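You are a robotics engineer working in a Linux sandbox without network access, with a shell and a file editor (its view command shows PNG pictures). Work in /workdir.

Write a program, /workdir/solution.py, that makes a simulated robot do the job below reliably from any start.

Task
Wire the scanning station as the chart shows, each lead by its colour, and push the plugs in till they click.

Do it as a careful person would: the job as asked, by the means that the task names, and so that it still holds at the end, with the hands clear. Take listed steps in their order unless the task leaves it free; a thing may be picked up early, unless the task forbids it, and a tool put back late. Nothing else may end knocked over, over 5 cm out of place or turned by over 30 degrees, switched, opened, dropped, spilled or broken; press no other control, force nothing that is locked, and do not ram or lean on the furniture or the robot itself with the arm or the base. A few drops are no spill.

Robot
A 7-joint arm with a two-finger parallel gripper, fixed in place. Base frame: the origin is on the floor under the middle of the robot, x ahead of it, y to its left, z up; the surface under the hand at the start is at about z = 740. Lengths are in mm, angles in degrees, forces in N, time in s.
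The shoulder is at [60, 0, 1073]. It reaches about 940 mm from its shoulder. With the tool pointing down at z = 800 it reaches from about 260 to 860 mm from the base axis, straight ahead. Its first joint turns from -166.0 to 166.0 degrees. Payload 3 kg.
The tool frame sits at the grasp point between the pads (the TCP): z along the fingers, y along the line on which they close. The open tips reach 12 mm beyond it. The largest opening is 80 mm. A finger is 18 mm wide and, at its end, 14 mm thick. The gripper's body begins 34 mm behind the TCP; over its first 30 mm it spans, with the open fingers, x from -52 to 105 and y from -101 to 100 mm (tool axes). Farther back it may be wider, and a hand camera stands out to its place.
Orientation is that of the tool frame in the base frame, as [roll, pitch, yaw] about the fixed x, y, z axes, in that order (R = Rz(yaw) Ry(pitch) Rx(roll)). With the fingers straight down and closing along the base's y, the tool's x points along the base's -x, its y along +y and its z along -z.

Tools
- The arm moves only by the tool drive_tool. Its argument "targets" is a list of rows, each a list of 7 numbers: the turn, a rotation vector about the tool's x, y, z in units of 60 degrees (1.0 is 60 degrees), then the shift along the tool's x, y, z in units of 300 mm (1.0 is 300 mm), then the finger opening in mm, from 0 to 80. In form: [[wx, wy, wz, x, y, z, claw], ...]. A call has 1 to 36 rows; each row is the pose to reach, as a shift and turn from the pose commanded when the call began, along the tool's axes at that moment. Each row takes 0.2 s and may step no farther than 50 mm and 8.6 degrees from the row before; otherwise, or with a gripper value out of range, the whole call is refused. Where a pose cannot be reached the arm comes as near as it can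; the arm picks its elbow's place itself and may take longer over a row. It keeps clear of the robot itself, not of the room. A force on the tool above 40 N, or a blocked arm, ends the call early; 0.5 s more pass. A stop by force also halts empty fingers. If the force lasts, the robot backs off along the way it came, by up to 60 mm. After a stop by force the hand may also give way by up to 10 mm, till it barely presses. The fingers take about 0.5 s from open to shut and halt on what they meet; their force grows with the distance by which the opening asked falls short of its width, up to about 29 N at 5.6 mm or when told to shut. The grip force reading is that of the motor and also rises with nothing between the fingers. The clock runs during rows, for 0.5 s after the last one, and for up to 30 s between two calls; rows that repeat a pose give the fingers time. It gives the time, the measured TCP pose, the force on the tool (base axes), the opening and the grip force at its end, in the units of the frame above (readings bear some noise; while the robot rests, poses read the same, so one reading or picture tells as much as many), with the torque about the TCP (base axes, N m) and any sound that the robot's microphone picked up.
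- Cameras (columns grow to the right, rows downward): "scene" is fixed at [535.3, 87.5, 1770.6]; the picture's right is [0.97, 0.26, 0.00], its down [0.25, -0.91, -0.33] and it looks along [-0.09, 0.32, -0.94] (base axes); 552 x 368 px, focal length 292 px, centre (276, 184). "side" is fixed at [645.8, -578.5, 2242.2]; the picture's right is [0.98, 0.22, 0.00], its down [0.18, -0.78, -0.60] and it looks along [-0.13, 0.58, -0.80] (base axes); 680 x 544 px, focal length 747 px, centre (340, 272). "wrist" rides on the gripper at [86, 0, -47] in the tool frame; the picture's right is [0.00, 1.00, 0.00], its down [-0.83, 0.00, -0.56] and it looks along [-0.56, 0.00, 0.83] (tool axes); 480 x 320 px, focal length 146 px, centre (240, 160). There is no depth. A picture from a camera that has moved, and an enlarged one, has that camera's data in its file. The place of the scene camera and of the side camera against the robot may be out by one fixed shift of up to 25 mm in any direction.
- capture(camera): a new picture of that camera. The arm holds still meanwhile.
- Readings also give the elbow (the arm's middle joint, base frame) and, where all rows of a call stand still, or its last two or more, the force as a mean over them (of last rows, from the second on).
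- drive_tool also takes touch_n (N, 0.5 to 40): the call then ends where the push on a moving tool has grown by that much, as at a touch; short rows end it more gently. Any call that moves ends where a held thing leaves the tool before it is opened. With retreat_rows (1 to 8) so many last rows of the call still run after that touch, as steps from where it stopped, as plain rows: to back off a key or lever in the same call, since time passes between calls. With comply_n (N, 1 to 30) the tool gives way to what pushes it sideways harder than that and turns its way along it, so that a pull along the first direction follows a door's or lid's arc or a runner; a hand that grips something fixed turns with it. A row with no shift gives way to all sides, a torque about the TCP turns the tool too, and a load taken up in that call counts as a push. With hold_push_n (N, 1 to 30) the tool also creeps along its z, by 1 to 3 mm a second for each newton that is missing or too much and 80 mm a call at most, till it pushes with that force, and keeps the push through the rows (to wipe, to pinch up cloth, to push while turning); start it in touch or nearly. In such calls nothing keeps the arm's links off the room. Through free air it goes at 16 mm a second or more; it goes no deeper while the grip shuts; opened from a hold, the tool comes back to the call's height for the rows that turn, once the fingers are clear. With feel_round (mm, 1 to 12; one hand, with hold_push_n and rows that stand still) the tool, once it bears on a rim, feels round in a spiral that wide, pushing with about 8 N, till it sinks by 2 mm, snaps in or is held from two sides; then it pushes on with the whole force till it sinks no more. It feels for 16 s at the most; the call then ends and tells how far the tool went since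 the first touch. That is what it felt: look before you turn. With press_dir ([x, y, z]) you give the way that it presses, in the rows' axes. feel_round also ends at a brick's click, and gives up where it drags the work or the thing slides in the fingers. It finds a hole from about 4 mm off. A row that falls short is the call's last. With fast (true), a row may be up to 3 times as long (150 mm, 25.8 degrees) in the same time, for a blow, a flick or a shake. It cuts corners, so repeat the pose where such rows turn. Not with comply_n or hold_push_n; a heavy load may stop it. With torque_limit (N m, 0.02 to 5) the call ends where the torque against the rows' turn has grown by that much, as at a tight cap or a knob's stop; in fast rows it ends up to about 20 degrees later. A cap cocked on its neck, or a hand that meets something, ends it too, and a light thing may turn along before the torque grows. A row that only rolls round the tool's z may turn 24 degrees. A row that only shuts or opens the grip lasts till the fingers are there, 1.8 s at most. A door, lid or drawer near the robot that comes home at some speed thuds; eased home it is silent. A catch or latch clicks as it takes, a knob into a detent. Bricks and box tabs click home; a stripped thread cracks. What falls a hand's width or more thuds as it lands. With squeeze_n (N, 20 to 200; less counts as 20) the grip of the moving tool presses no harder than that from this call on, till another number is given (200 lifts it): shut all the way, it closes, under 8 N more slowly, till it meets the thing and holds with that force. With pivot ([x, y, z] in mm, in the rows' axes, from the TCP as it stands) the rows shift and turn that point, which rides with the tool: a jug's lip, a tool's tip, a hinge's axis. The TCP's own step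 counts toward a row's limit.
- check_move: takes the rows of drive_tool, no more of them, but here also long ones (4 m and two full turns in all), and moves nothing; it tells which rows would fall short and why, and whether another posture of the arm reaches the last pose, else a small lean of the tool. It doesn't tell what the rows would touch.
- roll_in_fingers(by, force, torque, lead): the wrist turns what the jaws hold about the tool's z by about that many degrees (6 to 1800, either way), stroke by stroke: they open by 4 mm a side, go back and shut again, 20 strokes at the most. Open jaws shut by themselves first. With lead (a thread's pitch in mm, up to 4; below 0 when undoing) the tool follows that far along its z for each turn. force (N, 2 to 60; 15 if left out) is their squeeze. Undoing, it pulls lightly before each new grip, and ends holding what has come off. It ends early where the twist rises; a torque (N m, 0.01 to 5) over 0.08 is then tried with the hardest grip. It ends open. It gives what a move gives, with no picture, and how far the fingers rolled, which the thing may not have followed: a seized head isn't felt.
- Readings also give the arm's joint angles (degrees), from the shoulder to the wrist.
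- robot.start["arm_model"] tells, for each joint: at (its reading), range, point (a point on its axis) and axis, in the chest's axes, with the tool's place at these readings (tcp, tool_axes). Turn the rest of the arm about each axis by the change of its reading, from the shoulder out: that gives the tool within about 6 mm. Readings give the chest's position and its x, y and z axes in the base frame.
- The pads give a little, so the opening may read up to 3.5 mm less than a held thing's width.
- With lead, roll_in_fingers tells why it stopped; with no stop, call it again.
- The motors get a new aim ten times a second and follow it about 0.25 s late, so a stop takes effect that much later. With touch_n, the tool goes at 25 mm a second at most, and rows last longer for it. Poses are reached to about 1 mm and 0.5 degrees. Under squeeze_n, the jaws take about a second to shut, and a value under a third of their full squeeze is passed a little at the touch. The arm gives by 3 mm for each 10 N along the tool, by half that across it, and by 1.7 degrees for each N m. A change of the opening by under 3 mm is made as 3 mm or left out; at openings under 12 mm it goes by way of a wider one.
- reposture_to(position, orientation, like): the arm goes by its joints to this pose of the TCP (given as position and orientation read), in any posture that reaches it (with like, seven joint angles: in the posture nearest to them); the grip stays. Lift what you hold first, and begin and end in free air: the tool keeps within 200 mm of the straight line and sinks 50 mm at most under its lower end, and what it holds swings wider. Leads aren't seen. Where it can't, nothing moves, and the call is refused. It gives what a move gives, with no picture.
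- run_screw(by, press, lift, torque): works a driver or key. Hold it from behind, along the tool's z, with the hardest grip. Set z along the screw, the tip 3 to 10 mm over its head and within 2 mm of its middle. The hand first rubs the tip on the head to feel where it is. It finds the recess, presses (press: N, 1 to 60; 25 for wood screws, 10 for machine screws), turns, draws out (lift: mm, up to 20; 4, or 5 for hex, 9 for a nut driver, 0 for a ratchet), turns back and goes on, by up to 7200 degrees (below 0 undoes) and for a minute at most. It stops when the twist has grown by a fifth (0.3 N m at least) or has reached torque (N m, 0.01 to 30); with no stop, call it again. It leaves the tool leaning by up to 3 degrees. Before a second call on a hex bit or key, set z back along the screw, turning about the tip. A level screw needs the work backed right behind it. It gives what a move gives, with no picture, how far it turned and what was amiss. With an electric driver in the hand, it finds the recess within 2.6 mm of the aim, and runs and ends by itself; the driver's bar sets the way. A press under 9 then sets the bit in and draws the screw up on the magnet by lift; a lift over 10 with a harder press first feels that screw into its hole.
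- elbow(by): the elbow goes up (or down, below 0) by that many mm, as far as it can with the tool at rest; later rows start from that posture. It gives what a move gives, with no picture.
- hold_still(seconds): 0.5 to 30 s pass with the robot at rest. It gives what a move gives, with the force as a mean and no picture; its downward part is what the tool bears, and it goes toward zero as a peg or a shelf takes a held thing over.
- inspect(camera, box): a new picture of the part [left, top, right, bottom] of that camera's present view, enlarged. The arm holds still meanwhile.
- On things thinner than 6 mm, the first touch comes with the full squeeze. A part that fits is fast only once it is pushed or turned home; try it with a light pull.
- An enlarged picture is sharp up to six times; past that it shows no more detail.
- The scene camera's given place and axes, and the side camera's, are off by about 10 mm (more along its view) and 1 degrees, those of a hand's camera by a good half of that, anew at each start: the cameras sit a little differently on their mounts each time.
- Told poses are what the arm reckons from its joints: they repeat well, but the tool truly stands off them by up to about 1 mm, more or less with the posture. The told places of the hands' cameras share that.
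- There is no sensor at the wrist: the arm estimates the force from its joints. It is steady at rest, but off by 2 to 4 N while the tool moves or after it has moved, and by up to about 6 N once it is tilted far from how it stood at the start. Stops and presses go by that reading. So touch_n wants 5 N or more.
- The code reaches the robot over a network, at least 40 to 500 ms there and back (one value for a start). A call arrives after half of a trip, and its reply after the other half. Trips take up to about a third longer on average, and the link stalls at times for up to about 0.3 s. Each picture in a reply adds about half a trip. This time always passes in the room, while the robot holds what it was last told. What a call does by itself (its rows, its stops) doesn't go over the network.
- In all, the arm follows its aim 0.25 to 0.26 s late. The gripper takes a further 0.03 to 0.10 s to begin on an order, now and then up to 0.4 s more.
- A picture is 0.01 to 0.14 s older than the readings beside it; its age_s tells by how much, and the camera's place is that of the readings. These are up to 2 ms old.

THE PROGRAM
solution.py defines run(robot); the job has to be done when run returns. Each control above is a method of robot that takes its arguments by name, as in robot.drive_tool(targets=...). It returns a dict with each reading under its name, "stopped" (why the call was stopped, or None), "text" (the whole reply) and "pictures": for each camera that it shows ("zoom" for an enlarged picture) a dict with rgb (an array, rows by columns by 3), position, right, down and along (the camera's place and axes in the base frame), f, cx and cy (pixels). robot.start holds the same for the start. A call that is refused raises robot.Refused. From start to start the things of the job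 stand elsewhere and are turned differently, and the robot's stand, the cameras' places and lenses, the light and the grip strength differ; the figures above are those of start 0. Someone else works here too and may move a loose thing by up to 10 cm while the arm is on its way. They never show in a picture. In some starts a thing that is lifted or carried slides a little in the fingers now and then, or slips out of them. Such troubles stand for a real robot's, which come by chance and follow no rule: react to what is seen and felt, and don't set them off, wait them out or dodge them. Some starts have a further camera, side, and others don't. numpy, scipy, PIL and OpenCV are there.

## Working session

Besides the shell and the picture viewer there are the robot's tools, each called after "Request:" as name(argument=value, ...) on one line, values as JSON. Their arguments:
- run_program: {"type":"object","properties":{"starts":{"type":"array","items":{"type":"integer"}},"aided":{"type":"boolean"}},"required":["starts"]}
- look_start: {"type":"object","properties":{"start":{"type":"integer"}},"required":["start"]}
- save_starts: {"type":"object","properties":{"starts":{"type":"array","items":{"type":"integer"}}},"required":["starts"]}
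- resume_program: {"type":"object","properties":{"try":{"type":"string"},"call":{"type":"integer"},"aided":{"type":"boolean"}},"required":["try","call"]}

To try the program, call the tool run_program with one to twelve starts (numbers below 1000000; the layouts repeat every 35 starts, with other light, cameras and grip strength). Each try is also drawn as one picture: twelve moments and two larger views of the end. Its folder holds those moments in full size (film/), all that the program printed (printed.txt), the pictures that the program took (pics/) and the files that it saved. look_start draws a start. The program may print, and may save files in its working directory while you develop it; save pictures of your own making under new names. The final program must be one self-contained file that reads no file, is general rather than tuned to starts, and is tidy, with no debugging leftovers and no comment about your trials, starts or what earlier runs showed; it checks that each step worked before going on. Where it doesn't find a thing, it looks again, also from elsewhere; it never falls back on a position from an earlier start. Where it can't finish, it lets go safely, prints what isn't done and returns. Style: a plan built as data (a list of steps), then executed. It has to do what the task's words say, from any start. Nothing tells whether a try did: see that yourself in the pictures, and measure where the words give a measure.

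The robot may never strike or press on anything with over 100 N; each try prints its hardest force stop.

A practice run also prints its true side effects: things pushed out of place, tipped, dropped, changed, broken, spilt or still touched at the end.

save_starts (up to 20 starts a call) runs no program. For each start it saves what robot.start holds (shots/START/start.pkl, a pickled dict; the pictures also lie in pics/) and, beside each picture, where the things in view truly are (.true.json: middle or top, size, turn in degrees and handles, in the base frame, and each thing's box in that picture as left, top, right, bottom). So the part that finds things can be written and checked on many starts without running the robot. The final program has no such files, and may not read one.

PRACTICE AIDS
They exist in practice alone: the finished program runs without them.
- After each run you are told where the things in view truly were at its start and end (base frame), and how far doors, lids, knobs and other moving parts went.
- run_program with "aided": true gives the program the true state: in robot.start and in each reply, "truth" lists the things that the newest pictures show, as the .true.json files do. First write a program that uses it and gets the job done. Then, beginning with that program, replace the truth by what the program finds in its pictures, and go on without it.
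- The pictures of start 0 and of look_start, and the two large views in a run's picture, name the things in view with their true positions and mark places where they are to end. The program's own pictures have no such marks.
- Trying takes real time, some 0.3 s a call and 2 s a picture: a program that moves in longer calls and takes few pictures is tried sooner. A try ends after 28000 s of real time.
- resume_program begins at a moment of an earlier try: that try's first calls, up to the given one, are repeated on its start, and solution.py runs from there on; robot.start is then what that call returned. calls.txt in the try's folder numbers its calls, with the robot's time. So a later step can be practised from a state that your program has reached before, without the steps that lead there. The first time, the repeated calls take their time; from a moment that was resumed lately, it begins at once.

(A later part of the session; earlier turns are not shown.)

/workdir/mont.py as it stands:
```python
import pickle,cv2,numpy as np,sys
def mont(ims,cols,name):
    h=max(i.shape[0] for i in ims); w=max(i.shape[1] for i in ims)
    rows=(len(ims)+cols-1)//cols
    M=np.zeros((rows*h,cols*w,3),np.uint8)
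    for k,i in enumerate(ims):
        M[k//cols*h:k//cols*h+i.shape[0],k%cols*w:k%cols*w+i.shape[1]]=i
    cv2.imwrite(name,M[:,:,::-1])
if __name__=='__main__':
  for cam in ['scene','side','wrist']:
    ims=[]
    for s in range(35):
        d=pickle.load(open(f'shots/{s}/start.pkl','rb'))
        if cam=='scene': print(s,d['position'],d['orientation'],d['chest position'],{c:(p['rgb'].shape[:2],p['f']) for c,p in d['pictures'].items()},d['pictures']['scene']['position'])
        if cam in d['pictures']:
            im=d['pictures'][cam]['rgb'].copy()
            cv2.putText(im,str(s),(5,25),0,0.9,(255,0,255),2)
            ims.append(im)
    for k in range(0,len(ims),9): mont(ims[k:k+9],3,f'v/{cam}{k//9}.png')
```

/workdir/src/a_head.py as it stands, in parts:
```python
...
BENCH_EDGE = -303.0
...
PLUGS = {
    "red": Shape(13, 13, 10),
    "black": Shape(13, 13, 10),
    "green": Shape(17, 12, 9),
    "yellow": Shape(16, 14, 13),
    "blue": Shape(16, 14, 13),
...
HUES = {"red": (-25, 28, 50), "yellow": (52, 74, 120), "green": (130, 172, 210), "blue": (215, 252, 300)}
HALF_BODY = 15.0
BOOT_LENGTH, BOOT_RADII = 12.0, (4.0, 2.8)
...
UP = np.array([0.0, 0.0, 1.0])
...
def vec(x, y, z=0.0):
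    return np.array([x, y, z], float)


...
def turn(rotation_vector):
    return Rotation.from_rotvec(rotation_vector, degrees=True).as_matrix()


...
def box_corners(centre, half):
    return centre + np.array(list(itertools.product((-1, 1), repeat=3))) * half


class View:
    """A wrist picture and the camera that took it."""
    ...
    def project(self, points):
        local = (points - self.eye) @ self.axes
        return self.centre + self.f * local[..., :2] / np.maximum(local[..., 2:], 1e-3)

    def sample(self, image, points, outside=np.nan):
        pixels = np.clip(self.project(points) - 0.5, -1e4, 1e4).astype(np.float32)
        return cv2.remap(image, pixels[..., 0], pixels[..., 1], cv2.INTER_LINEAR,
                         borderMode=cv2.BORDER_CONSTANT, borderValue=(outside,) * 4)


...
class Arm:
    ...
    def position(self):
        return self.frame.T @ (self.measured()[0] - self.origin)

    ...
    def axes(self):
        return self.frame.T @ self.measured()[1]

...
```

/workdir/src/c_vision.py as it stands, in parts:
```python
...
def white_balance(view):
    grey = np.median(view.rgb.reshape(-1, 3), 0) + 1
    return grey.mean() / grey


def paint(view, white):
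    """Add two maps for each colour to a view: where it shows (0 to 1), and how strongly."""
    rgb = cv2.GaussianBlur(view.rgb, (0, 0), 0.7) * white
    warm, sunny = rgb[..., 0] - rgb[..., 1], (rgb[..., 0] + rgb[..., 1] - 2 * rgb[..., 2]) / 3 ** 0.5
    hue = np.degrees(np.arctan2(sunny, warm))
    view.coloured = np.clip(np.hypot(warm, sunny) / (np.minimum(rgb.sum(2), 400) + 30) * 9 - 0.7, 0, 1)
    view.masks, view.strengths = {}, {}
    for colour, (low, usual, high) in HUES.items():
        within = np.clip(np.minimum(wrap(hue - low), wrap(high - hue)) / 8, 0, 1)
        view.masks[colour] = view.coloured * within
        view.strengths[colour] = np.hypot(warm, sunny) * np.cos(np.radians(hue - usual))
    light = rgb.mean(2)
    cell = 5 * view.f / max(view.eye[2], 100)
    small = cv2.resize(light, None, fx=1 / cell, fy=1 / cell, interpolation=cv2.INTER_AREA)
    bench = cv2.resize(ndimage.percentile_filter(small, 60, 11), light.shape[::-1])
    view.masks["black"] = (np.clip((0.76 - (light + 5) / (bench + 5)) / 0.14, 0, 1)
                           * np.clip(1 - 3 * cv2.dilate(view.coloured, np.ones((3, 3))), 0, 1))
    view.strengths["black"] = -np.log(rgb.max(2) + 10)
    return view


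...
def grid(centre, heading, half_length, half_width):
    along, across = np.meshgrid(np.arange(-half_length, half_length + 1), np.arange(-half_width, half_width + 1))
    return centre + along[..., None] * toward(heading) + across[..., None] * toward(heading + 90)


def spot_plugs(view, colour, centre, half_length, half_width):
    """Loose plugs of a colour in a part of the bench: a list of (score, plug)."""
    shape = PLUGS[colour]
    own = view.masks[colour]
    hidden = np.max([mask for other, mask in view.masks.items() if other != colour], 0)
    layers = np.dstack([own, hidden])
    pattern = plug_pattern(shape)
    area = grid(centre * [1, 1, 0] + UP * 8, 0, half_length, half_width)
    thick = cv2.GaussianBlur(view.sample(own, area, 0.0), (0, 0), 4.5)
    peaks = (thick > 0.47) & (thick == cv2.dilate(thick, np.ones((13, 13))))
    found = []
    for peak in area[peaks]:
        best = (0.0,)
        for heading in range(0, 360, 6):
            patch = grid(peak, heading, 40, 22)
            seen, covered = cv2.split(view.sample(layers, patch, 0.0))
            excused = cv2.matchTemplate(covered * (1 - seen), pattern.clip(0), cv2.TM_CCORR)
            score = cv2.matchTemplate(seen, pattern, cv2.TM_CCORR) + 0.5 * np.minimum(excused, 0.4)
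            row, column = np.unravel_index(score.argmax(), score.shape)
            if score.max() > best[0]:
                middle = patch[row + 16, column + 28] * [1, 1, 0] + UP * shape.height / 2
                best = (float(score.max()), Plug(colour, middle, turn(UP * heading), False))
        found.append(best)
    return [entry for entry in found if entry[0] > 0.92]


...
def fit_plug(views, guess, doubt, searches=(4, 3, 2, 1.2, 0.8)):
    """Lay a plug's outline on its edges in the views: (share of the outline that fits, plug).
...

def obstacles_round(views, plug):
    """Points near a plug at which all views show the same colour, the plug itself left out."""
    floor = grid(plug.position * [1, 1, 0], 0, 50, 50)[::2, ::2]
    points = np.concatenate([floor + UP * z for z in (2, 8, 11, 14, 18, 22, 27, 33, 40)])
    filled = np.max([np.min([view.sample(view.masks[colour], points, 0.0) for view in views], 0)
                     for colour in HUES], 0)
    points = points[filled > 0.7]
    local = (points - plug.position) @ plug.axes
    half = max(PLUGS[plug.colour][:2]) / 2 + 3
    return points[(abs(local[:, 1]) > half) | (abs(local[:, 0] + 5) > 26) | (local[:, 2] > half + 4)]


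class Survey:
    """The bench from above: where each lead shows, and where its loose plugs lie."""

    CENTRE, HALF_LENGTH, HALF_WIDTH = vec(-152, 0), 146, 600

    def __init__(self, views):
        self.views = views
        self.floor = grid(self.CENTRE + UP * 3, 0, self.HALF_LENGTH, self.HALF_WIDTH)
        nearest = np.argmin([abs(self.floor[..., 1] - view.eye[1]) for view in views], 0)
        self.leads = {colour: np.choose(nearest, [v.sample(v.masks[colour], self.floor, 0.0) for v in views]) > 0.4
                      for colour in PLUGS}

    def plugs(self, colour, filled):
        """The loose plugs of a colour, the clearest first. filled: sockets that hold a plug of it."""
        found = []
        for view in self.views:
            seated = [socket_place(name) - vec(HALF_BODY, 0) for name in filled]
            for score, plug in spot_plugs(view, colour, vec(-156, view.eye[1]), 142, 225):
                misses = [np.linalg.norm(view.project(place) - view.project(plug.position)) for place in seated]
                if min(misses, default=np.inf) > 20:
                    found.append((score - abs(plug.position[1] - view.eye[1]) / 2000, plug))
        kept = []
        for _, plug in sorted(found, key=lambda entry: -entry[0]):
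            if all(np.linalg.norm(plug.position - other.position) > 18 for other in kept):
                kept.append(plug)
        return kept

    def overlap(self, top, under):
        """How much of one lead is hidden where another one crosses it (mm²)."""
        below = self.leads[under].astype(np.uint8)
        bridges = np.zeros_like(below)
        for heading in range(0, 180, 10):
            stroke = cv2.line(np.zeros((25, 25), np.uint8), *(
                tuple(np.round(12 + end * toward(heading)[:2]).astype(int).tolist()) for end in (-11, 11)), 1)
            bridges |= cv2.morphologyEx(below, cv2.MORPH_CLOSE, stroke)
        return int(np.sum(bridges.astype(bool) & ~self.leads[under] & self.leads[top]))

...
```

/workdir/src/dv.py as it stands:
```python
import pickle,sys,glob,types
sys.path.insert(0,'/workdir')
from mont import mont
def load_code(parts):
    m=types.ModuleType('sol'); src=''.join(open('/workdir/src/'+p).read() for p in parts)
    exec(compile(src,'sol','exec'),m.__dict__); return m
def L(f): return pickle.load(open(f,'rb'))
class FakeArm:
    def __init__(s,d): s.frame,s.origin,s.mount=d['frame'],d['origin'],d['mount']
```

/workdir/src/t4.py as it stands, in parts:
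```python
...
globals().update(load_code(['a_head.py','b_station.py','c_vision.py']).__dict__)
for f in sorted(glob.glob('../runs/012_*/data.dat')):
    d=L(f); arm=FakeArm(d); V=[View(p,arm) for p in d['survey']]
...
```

View /workdir/v/s.png

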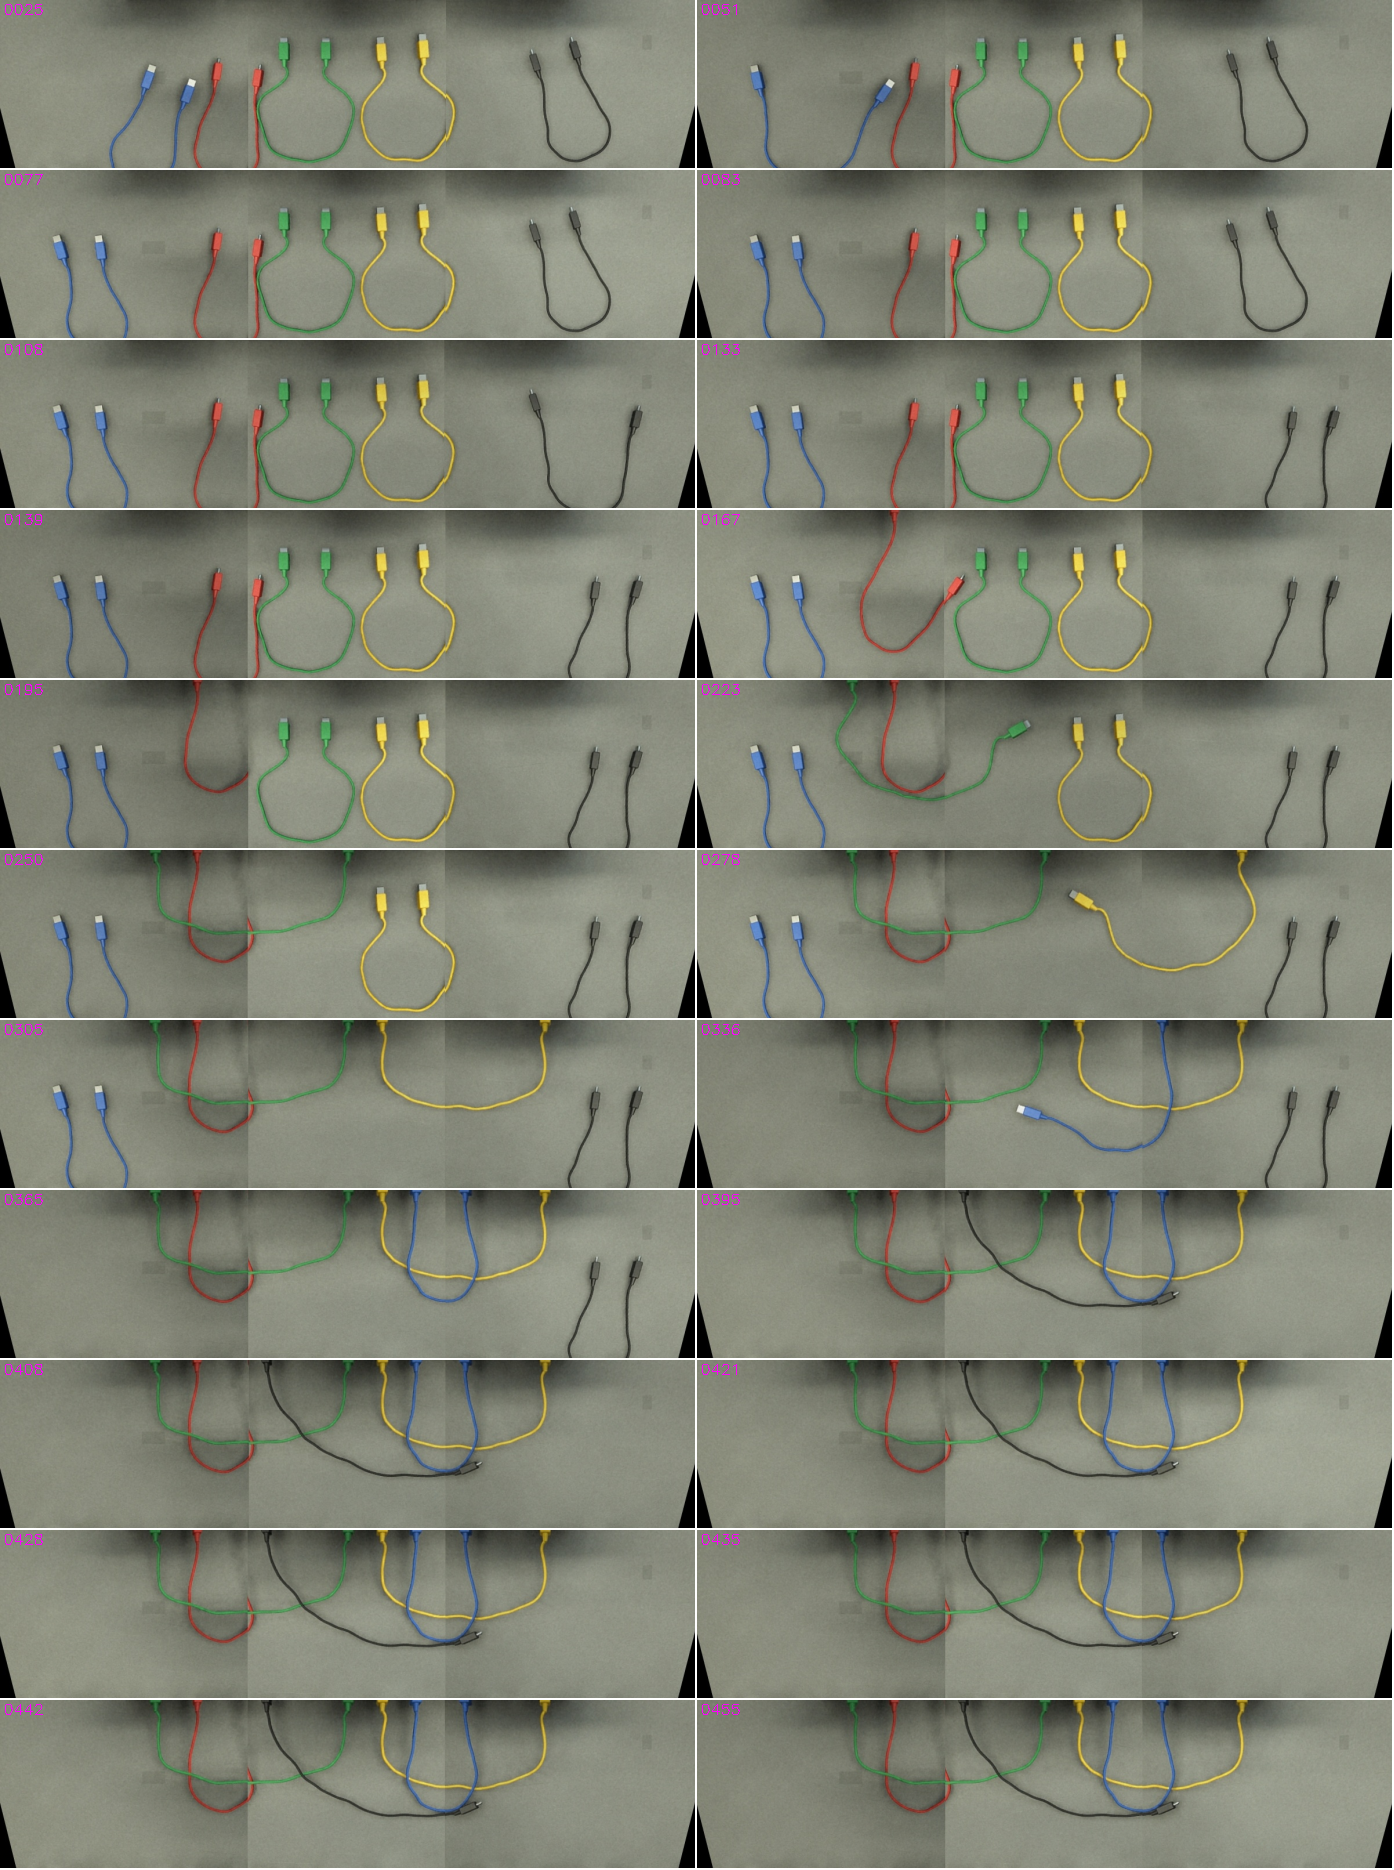

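```bash
cd /workdir; ls runs/013_start0/pics | sed -n '20,30p'; cat runs/013_start0/pics/$(ls runs/013_start0/pics | grep json | sed -n 14p) | tr -d ' \n' | cut -c1-600; echo; sed -n 20,26p runs/013_start0/calls.txt; du -sh runs/013_start0; df -h /workdir | tail -1
```

```text
018_zoom.png
020_zoom.json
020_zoom.png
023_zoom.json
023_zoom.png
025_zoom.json
025_zoom.png
027_zoom.json
027_zoom.png
030_zoom.json
030_zoom.png
{"position":[348.1,348.3,1098.1],"right":[-0.7072,0.707,0.0035],"down":[0.6679,0.6665,0.3313],"along":[0.232,0.2366,-0.9435],"f":303.9,"cx":242.1,"cy":265.4,"age_s":0.051}

20 25.2 s drive_tool
21 25.3 s inspect
22 27.6 s drive_tool
23 27.7 s inspect
24 30.0 s drive_tool
25 30.1 s inspect
26 36.1 s drive_tool
82M	runs/013_start0
/dev/vda        252G  2.1G   80G   3% /
```

```bash
cd /workdir/src && cat >> dv.py <<'EOF'
import json,re,os,ast,cv2,numpy as np
PARTS=['a_head.py','b_station.py','c_vision.py','d_hand.py','e_plan.py']
class Run:
    def __init__(s,name,m):
        s.m=m; s.dir=f'/workdir/runs/{name}/'; s.log=open(s.dir+'dev.log').read()
        o,h,c=re.findall(r'station \d+ (\[.*?\]) (\S+) (\[.*?\])',s.log)[-1]
        s.origin=np.array(ast.literal_eval(o)); s.frame=m.turn(m.UP*float(h)); s.mount=np.array(ast.literal_eval(c))
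        s.pics=sorted((int(os.path.basename(f).split('_')[0]),f) for f in glob.glob(s.dir+'pics/*.json') if 'zoom' in f or 'wrist' in f)
        s.surveys=sorted(int(f[-8:-4]) for f in glob.glob(s.dir+'sv*.jpg'))
    def views(s,n,k=3):
        out=[]
        for _,f in [p for p in s.pics if p[0]<=n][-k:]:
            p={a:np.array(b) if isinstance(b,list) else b for a,b in json.load(open(f)).items()}; p['rgb']=cv2.imread(f[:-5]+'.png')[:,:,::-1]
            out.append(s.m.View(p,s))
        return out
    def white(s,n): return s.m.white_balance(s.views(max(k for k in s.surveys if k<=n))[1])
    def painted(s,n,k=3): w=s.white(n); return [s.m.paint(v,w) for v in s.views(n,k)]
    def survey(s,n): return s.m.Survey(s.painted(n))
EOF
cat > t5.py <<'EOF'
from dv import *
m=load_code(PARTS); globals().update({k:v for k,v in m.__dict__.items() if k[0]!='_'})
r=Run('013_start0',m); print([p[0] for p in r.pics][8:16])
ims=[]
for n in (395,365):
  for v in r.painted(n):
    ims+=[np.vstack([v.rgb,np.dstack([v.masks['black']]*3)*255]).astype(np.uint8)]
    for p in ([-191,-207,13],[-144,-425,13],[-150,-495,13]):
        u=v.project(np.array(p,float)).astype(int)
        if 0<u[0]<480: print(n,v.eye.round(),p,v.rgb[u[1]-1:u[1]+2,u[0]-1:u[0]+2].mean().round(),np.median(v.rgb[u[1]-25:u[1]+25,max(0,u[0]-25):u[0]+25]))
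mont(ims[:3],3,'../v/s.png')
EOF
python t5.py
```

```text
[20, 23, 25, 27, 30, 33, 35, 37]
```

View /workdir/v/s.png

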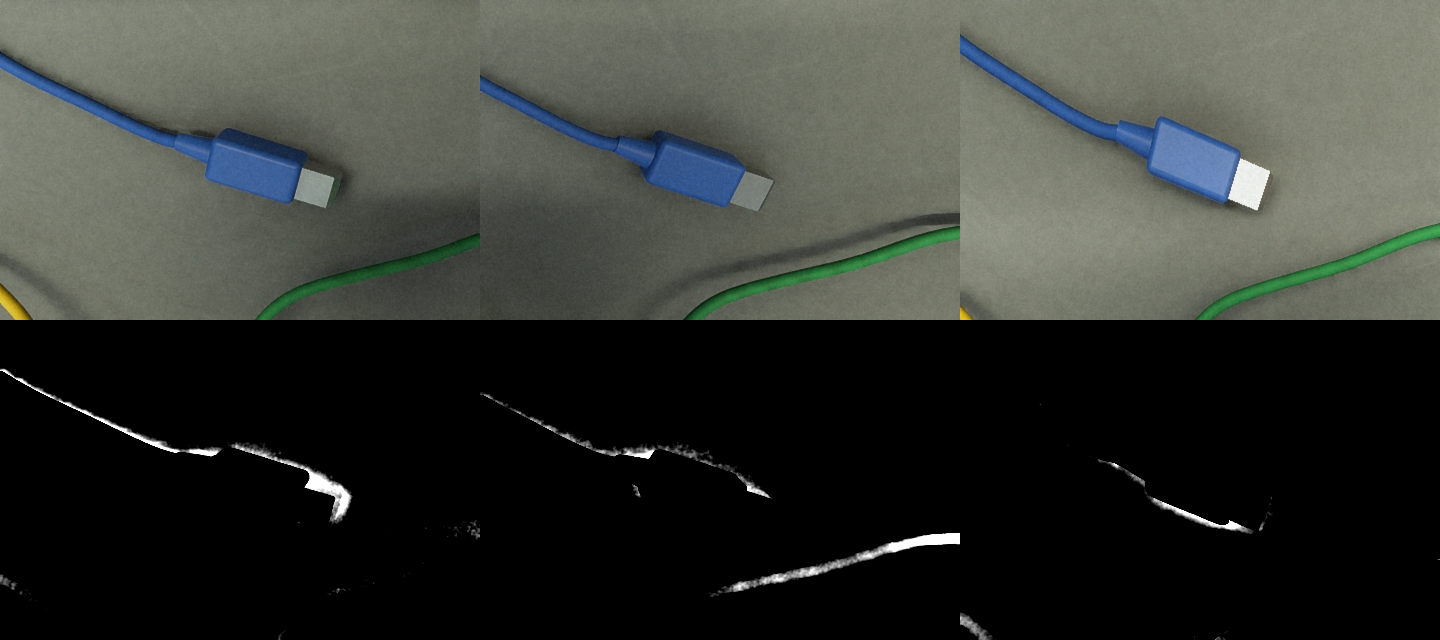

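```bash
cd /workdir/src && python - <<'EOF'
s=open('dv.py').read()
s=s.replace("""        s.surveys=""","""        calls=[int(l.split()[0]) for l in open(s.dir+'calls.txt') if 'inspect' in l or 'capture' in l]; fs=[f for n,f in s.pics if n>0]
        assert len(calls)==len(fs),(len(calls),len(fs)); s.pics=list(zip(calls,fs))
        s.surveys=""")
open('dv.py','w').write(s)
EOF
python t5.py
```

```text
[19, 21, 23, 25, 27, 29, 31, 47]
395 [-182.    3.  355.] [-191, -207, 13] 84.0 123.0
395 [-181. -336.  356.] [-191, -207, 13] 93.0 113.0
395 [-181. -336.  356.] [-144, -425, 13] 146.0 148.0
395 [-181. -336.  356.] [-150, -495, 13] 145.0 147.0
365 [-181. -338.  354.] [-191, -207, 13] 118.0 131.0
365 [-181. -338.  354.] [-144, -425, 13] 96.0 138.0
365 [-181. -338.  354.] [-150, -495, 13] 88.0 136.0
365 [-181.    3.  354.] [-191, -207, 13] 140.0 138.0
```

View /workdir/v/s.png

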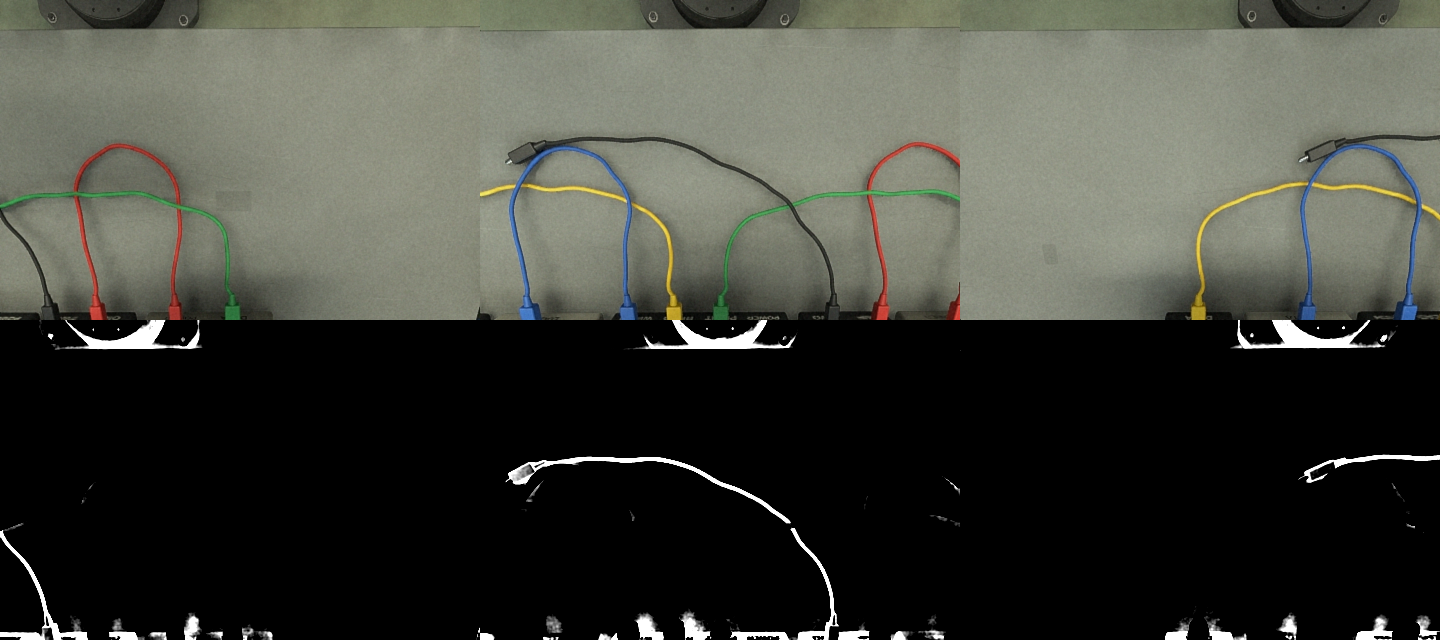

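```bash
cd /workdir/src && python - <<'EOF'
import re
def sub(f,a,b):
    s=open(f).read(); assert a in s,(f,a); open(f,'w').write(s.replace(a,b))
sub('c_vision.py','''    view.masks["black"] = (np.clip((0.76 - (light + 5) / (bench + 5)) / 0.14, 0, 1)
                           * np.clip(1 - 3 * cv2.dilate(view.coloured, np.ones((3, 3))), 0, 1))
''','''    plain = np.clip(1 - 3 * cv2.dilate(view.coloured, np.ones((3, 3))), 0, 1)
    shade = (light + 5) / (bench + 5)
    dark = np.clip((0.78 - shade) / 0.12, 0, 1) * plain
    disc = cv2.getStructuringElement(cv2.MORPH_ELLIPSE, (2 * round(1.6 * cell) + 1,) * 2)
    glossy = cv2.morphologyEx(dark, cv2.MORPH_CLOSE, disc) * np.clip((1.05 - shade) / 0.15, 0, 1)
    view.masks["black"] = np.maximum(dark, glossy * plain)
''')
sub('c_vision.py',"if entry[0] > 0.92]","if entry[0] > 0.75]")
s=open('c_vision.py').read()
a=s.index('def obstacles_round'); b=s.index('class Survey')
s=s[:a]+'''def obstacles_round(views, plug):
    """Points near a plug at which all views show the same colour, the plug itself left out."""
    floor = grid(plug.position * [1, 1, 0], 0, 50, 50)[::2, ::2]
    points = np.concatenate([floor + UP * z for z in (2, 5, 8, 11, 14, 18, 22, 27, 33, 40)])
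    half = vec(HALF_BODY, *PLUGS[plug.colour][:2][::-1 if plug.on_side else 1]) * [1, 0.5, 0.5]
    body = np.r_[box_corners(np.zeros(3), half + 1.2), box_corners(vec(-HALF_BODY - BOOT_LENGTH, 0), 4)]
    filled = np.zeros(points.shape[:2])
    for colour in HUES:
        seen = []
        for view in views:
            mask = view.masks[colour].copy()
            if colour == plug.colour:
                corners = view.project(plug.position + body @ plug.axes.T)
                cv2.fillConvexPoly(mask, cv2.convexHull(np.round(corners).astype(np.int32)), 0)
            seen.append(view.sample(mask, points, 0.0))
        filled = np.maximum(filled, np.min(seen, 0))
    return points[filled > 0.7]


'''+s[b:]
a=s.index('    def plugs(self'); b=s.index('    def overlap')
s=s[:a]+'''    def plugs(self, colour):
        """What looks like a loose plug of this colour, the clearest first."""
        if colour not in self.found:
            rated = []
            for view in self.views:
                for score, plug in spot_plugs(view, colour, vec(-156, view.eye[1]), 142, 235):
                    quality, _ = fit_plug([view], plug, (3, 3, 1, 1, 1, 8), (3, 2, 1.2))
                    if score + quality > 1.2 and BENCH_EDGE < plug.position[0] < -18:
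                        rated.append((score + quality - abs(plug.position[1] - view.eye[1]) / 2000, plug))
            self.found[colour] = []
            for _, plug in sorted(rated, key=lambda entry: -entry[0]):
                if all(np.linalg.norm(plug.position - other.position) > 18 for other in self.found[colour]):
                    self.found[colour].append(plug)
        return self.found[colour]

'''+s[b:]
s=s.replace("        self.views = views\n","        self.views, self.found = views, {}\n")
open('c_vision.py','w').write(s)
EOF
cat > t6.py <<'EOF'
from dv import *
m=load_code(PARTS); globals().update({k:v for k,v in m.__dict__.items() if k[0]!='_'})
def rep(V,cols):
    for c in cols:
        out=[]
        for v in V:
            for sc,p in spot_plugs(v,c,vec(-156,v.eye[1]),142,235):
                q,_=fit_plug([v],p,(3,3,1,1,1,8),(3,2,1.2)); out.append(f"({p.position[0]:.0f},{p.position[1]:.0f}) {sc:.2f}+{q:.2f}")
        print(' ',c,' | '.join(out))
r=Run('013_start0',m)
for n in (25,395,408,474+32+6): print(n); rep(r.painted(max(k for k in r.surveys if k<=n)),['black'])
rep(r.painted(336),['blue','yellow'])
for f in sorted(glob.glob('../runs/012_*/data.dat')):
    d=L(f); arm=FakeArm(d); V=[View(p,arm) for p in d['survey']]
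    white=white_balance(V[1]); print(f); rep([paint(v,white) for v in V],['black','red','yellow','blue'])
EOF
python t6.py
```

```text
25
  black (-92,-390) 1.24+0.99 | (-113,-322) 1.27+0.99
395
  black (-5,281) 0.99+0.16 | (-191,-211) 1.23+0.78 | (-7,-211) 0.82+0.17 | (-200,-160) 0.79+0.23 | (-13,-92) 0.89+0.26 | (-16,-38) 0.89+0.27 | (-5,141) 0.92+0.52 | (-4,-316) 0.87+0.24 | (-5,-224) 0.99+0.25 | (-191,-211) 1.18+0.90 | (-11,-111) 0.88+0.30
408
  black (-6,105) 1.00+0.52 | (-5,281) 1.07+0.15 | (-191,-211) 1.23+0.80 | (-6,-211) 0.85+0.21 | (-199,-163) 0.80+0.21 | (-13,-92) 0.92+0.26 | (-17,-39) 0.88+0.25 | (-7,140) 0.93+0.37 | (-4,-316) 0.88+0.26 | (-3,-224) 1.07+0.27 | (-191,-211) 1.19+0.86 | (-11,-110) 0.92+0.36
512
  black (-4,-224) 0.94+0.19 | (-206,-165) 1.14+0.82 | (-206,-165) 1.14+0.82 | (-3,-105) 0.82+0.22 | (-3,-213) 0.95+0.25 | (-206,-170) 1.14+0.64 | (-12,-92) 0.90+0.26 | (-17,-39) 0.88+0.28 | (-6,139) 0.85+0.50 | (-5,281) 0.96+0.16
  blue (-7,-203) 1.16+0.32 | (-166,22) 1.29+0.85
  yellow (-7,-340) 1.17+0.28 | (-102,-61) 0.77+0.12 | (-6,-58) 1.13+0.30
../runs/012_start2/data.dat
  black (-47,-213) 1.16+0.92 | (-59,-285) 1.29+0.96 | (-49,-214) 1.28+0.99
  red (-187,134) 1.22+0.83 | (-277,145) 0.75+0.17 | (-277,145) 0.75+0.17 | (-310,146) 0.79+0.11 | (-184,64) 1.29+0.62 | (-186,134) 1.29+0.74 | (-308,142) 0.76+0.11
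  yellow (-93,-99) 1.28+0.57 | (-55,-37) 1.28+0.50 | (-192,50) 0.83+0.19 | (-249,51) 0.87+0.15 | (-222,57) 0.87+0.18 | (-94,-99) 1.01+0.65
  blue (-67,359) 1.29+0.84 | (-37,424) 1.28+0.85
../runs/012_start28/data.dat
  black (-89,-413) 1.29+0.89 | (-54,-350) 1.28+0.84
  red (-198,153) 0.75+0.13 | (-153,160) 0.78+0.23 | (-58,162) 1.22+0.62 | (-110,162) 0.84+0.27 | (-231,169) 0.75+0.18 | (-244,194) 0.84+0.12 | (-51,234) 1.27+0.56 | (-144,156) 0.76+0.27 | (-57,163) 1.25+0.67 | (-243,186) 0.78+0.13 | (-226,239) 0.76+0.08 | (-52,235) 1.14+0.74
  yellow (-50,-194) 1.13+0.51 | (-62,-264) 1.26+0.49 | (-50,-193) 1.14+0.47 | (-102,-184) 0.75+0.13
  blue (-180,177) 0.79+0.12 | (-72,198) 1.27+0.88 | (-75,270) 1.29+0.81 | (-72,200) 1.15+0.87
../runs/012_start8/data.dat
  black (-248,-219) 0.79+0.27 | (-122,-331) 1.25+0.94 | (-111,-260) 1.26+0.97 | (-305,-242) 0.79+0.25 | (-257,-224) 0.77+0.21
  red (-166,202) 0.79+0.19 | (-54,197) 1.28+0.63 | (-221,205) 0.85+0.26 | (-158,203) 0.78+0.20 | (-223,206) 0.87+0.17 | (-47,268) 1.28+0.62 | (-212,286) 0.86+0.13 | (-171,199) 0.78+0.19 | (-169,199) 0.78+0.19 | (-54,197) 1.20+0.77 | (-219,201) 0.84+0.15
  yellow (-254,-214) 0.87+0.12 | (-298,-194) 0.78+0.09 | (-144,-183) 1.17+0.68 | (-138,-112) 1.28+0.82 | (-255,-218) 0.82+0.13 | (-300,-201) 0.82+0.14 | (-144,-184) 1.19+0.55 | (-138,-112) 1.00+0.59
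  blue (-176,213) 1.27+0.65 | (-186,284) 1.18+0.54 | (-176,214) 1.10+0.76
```

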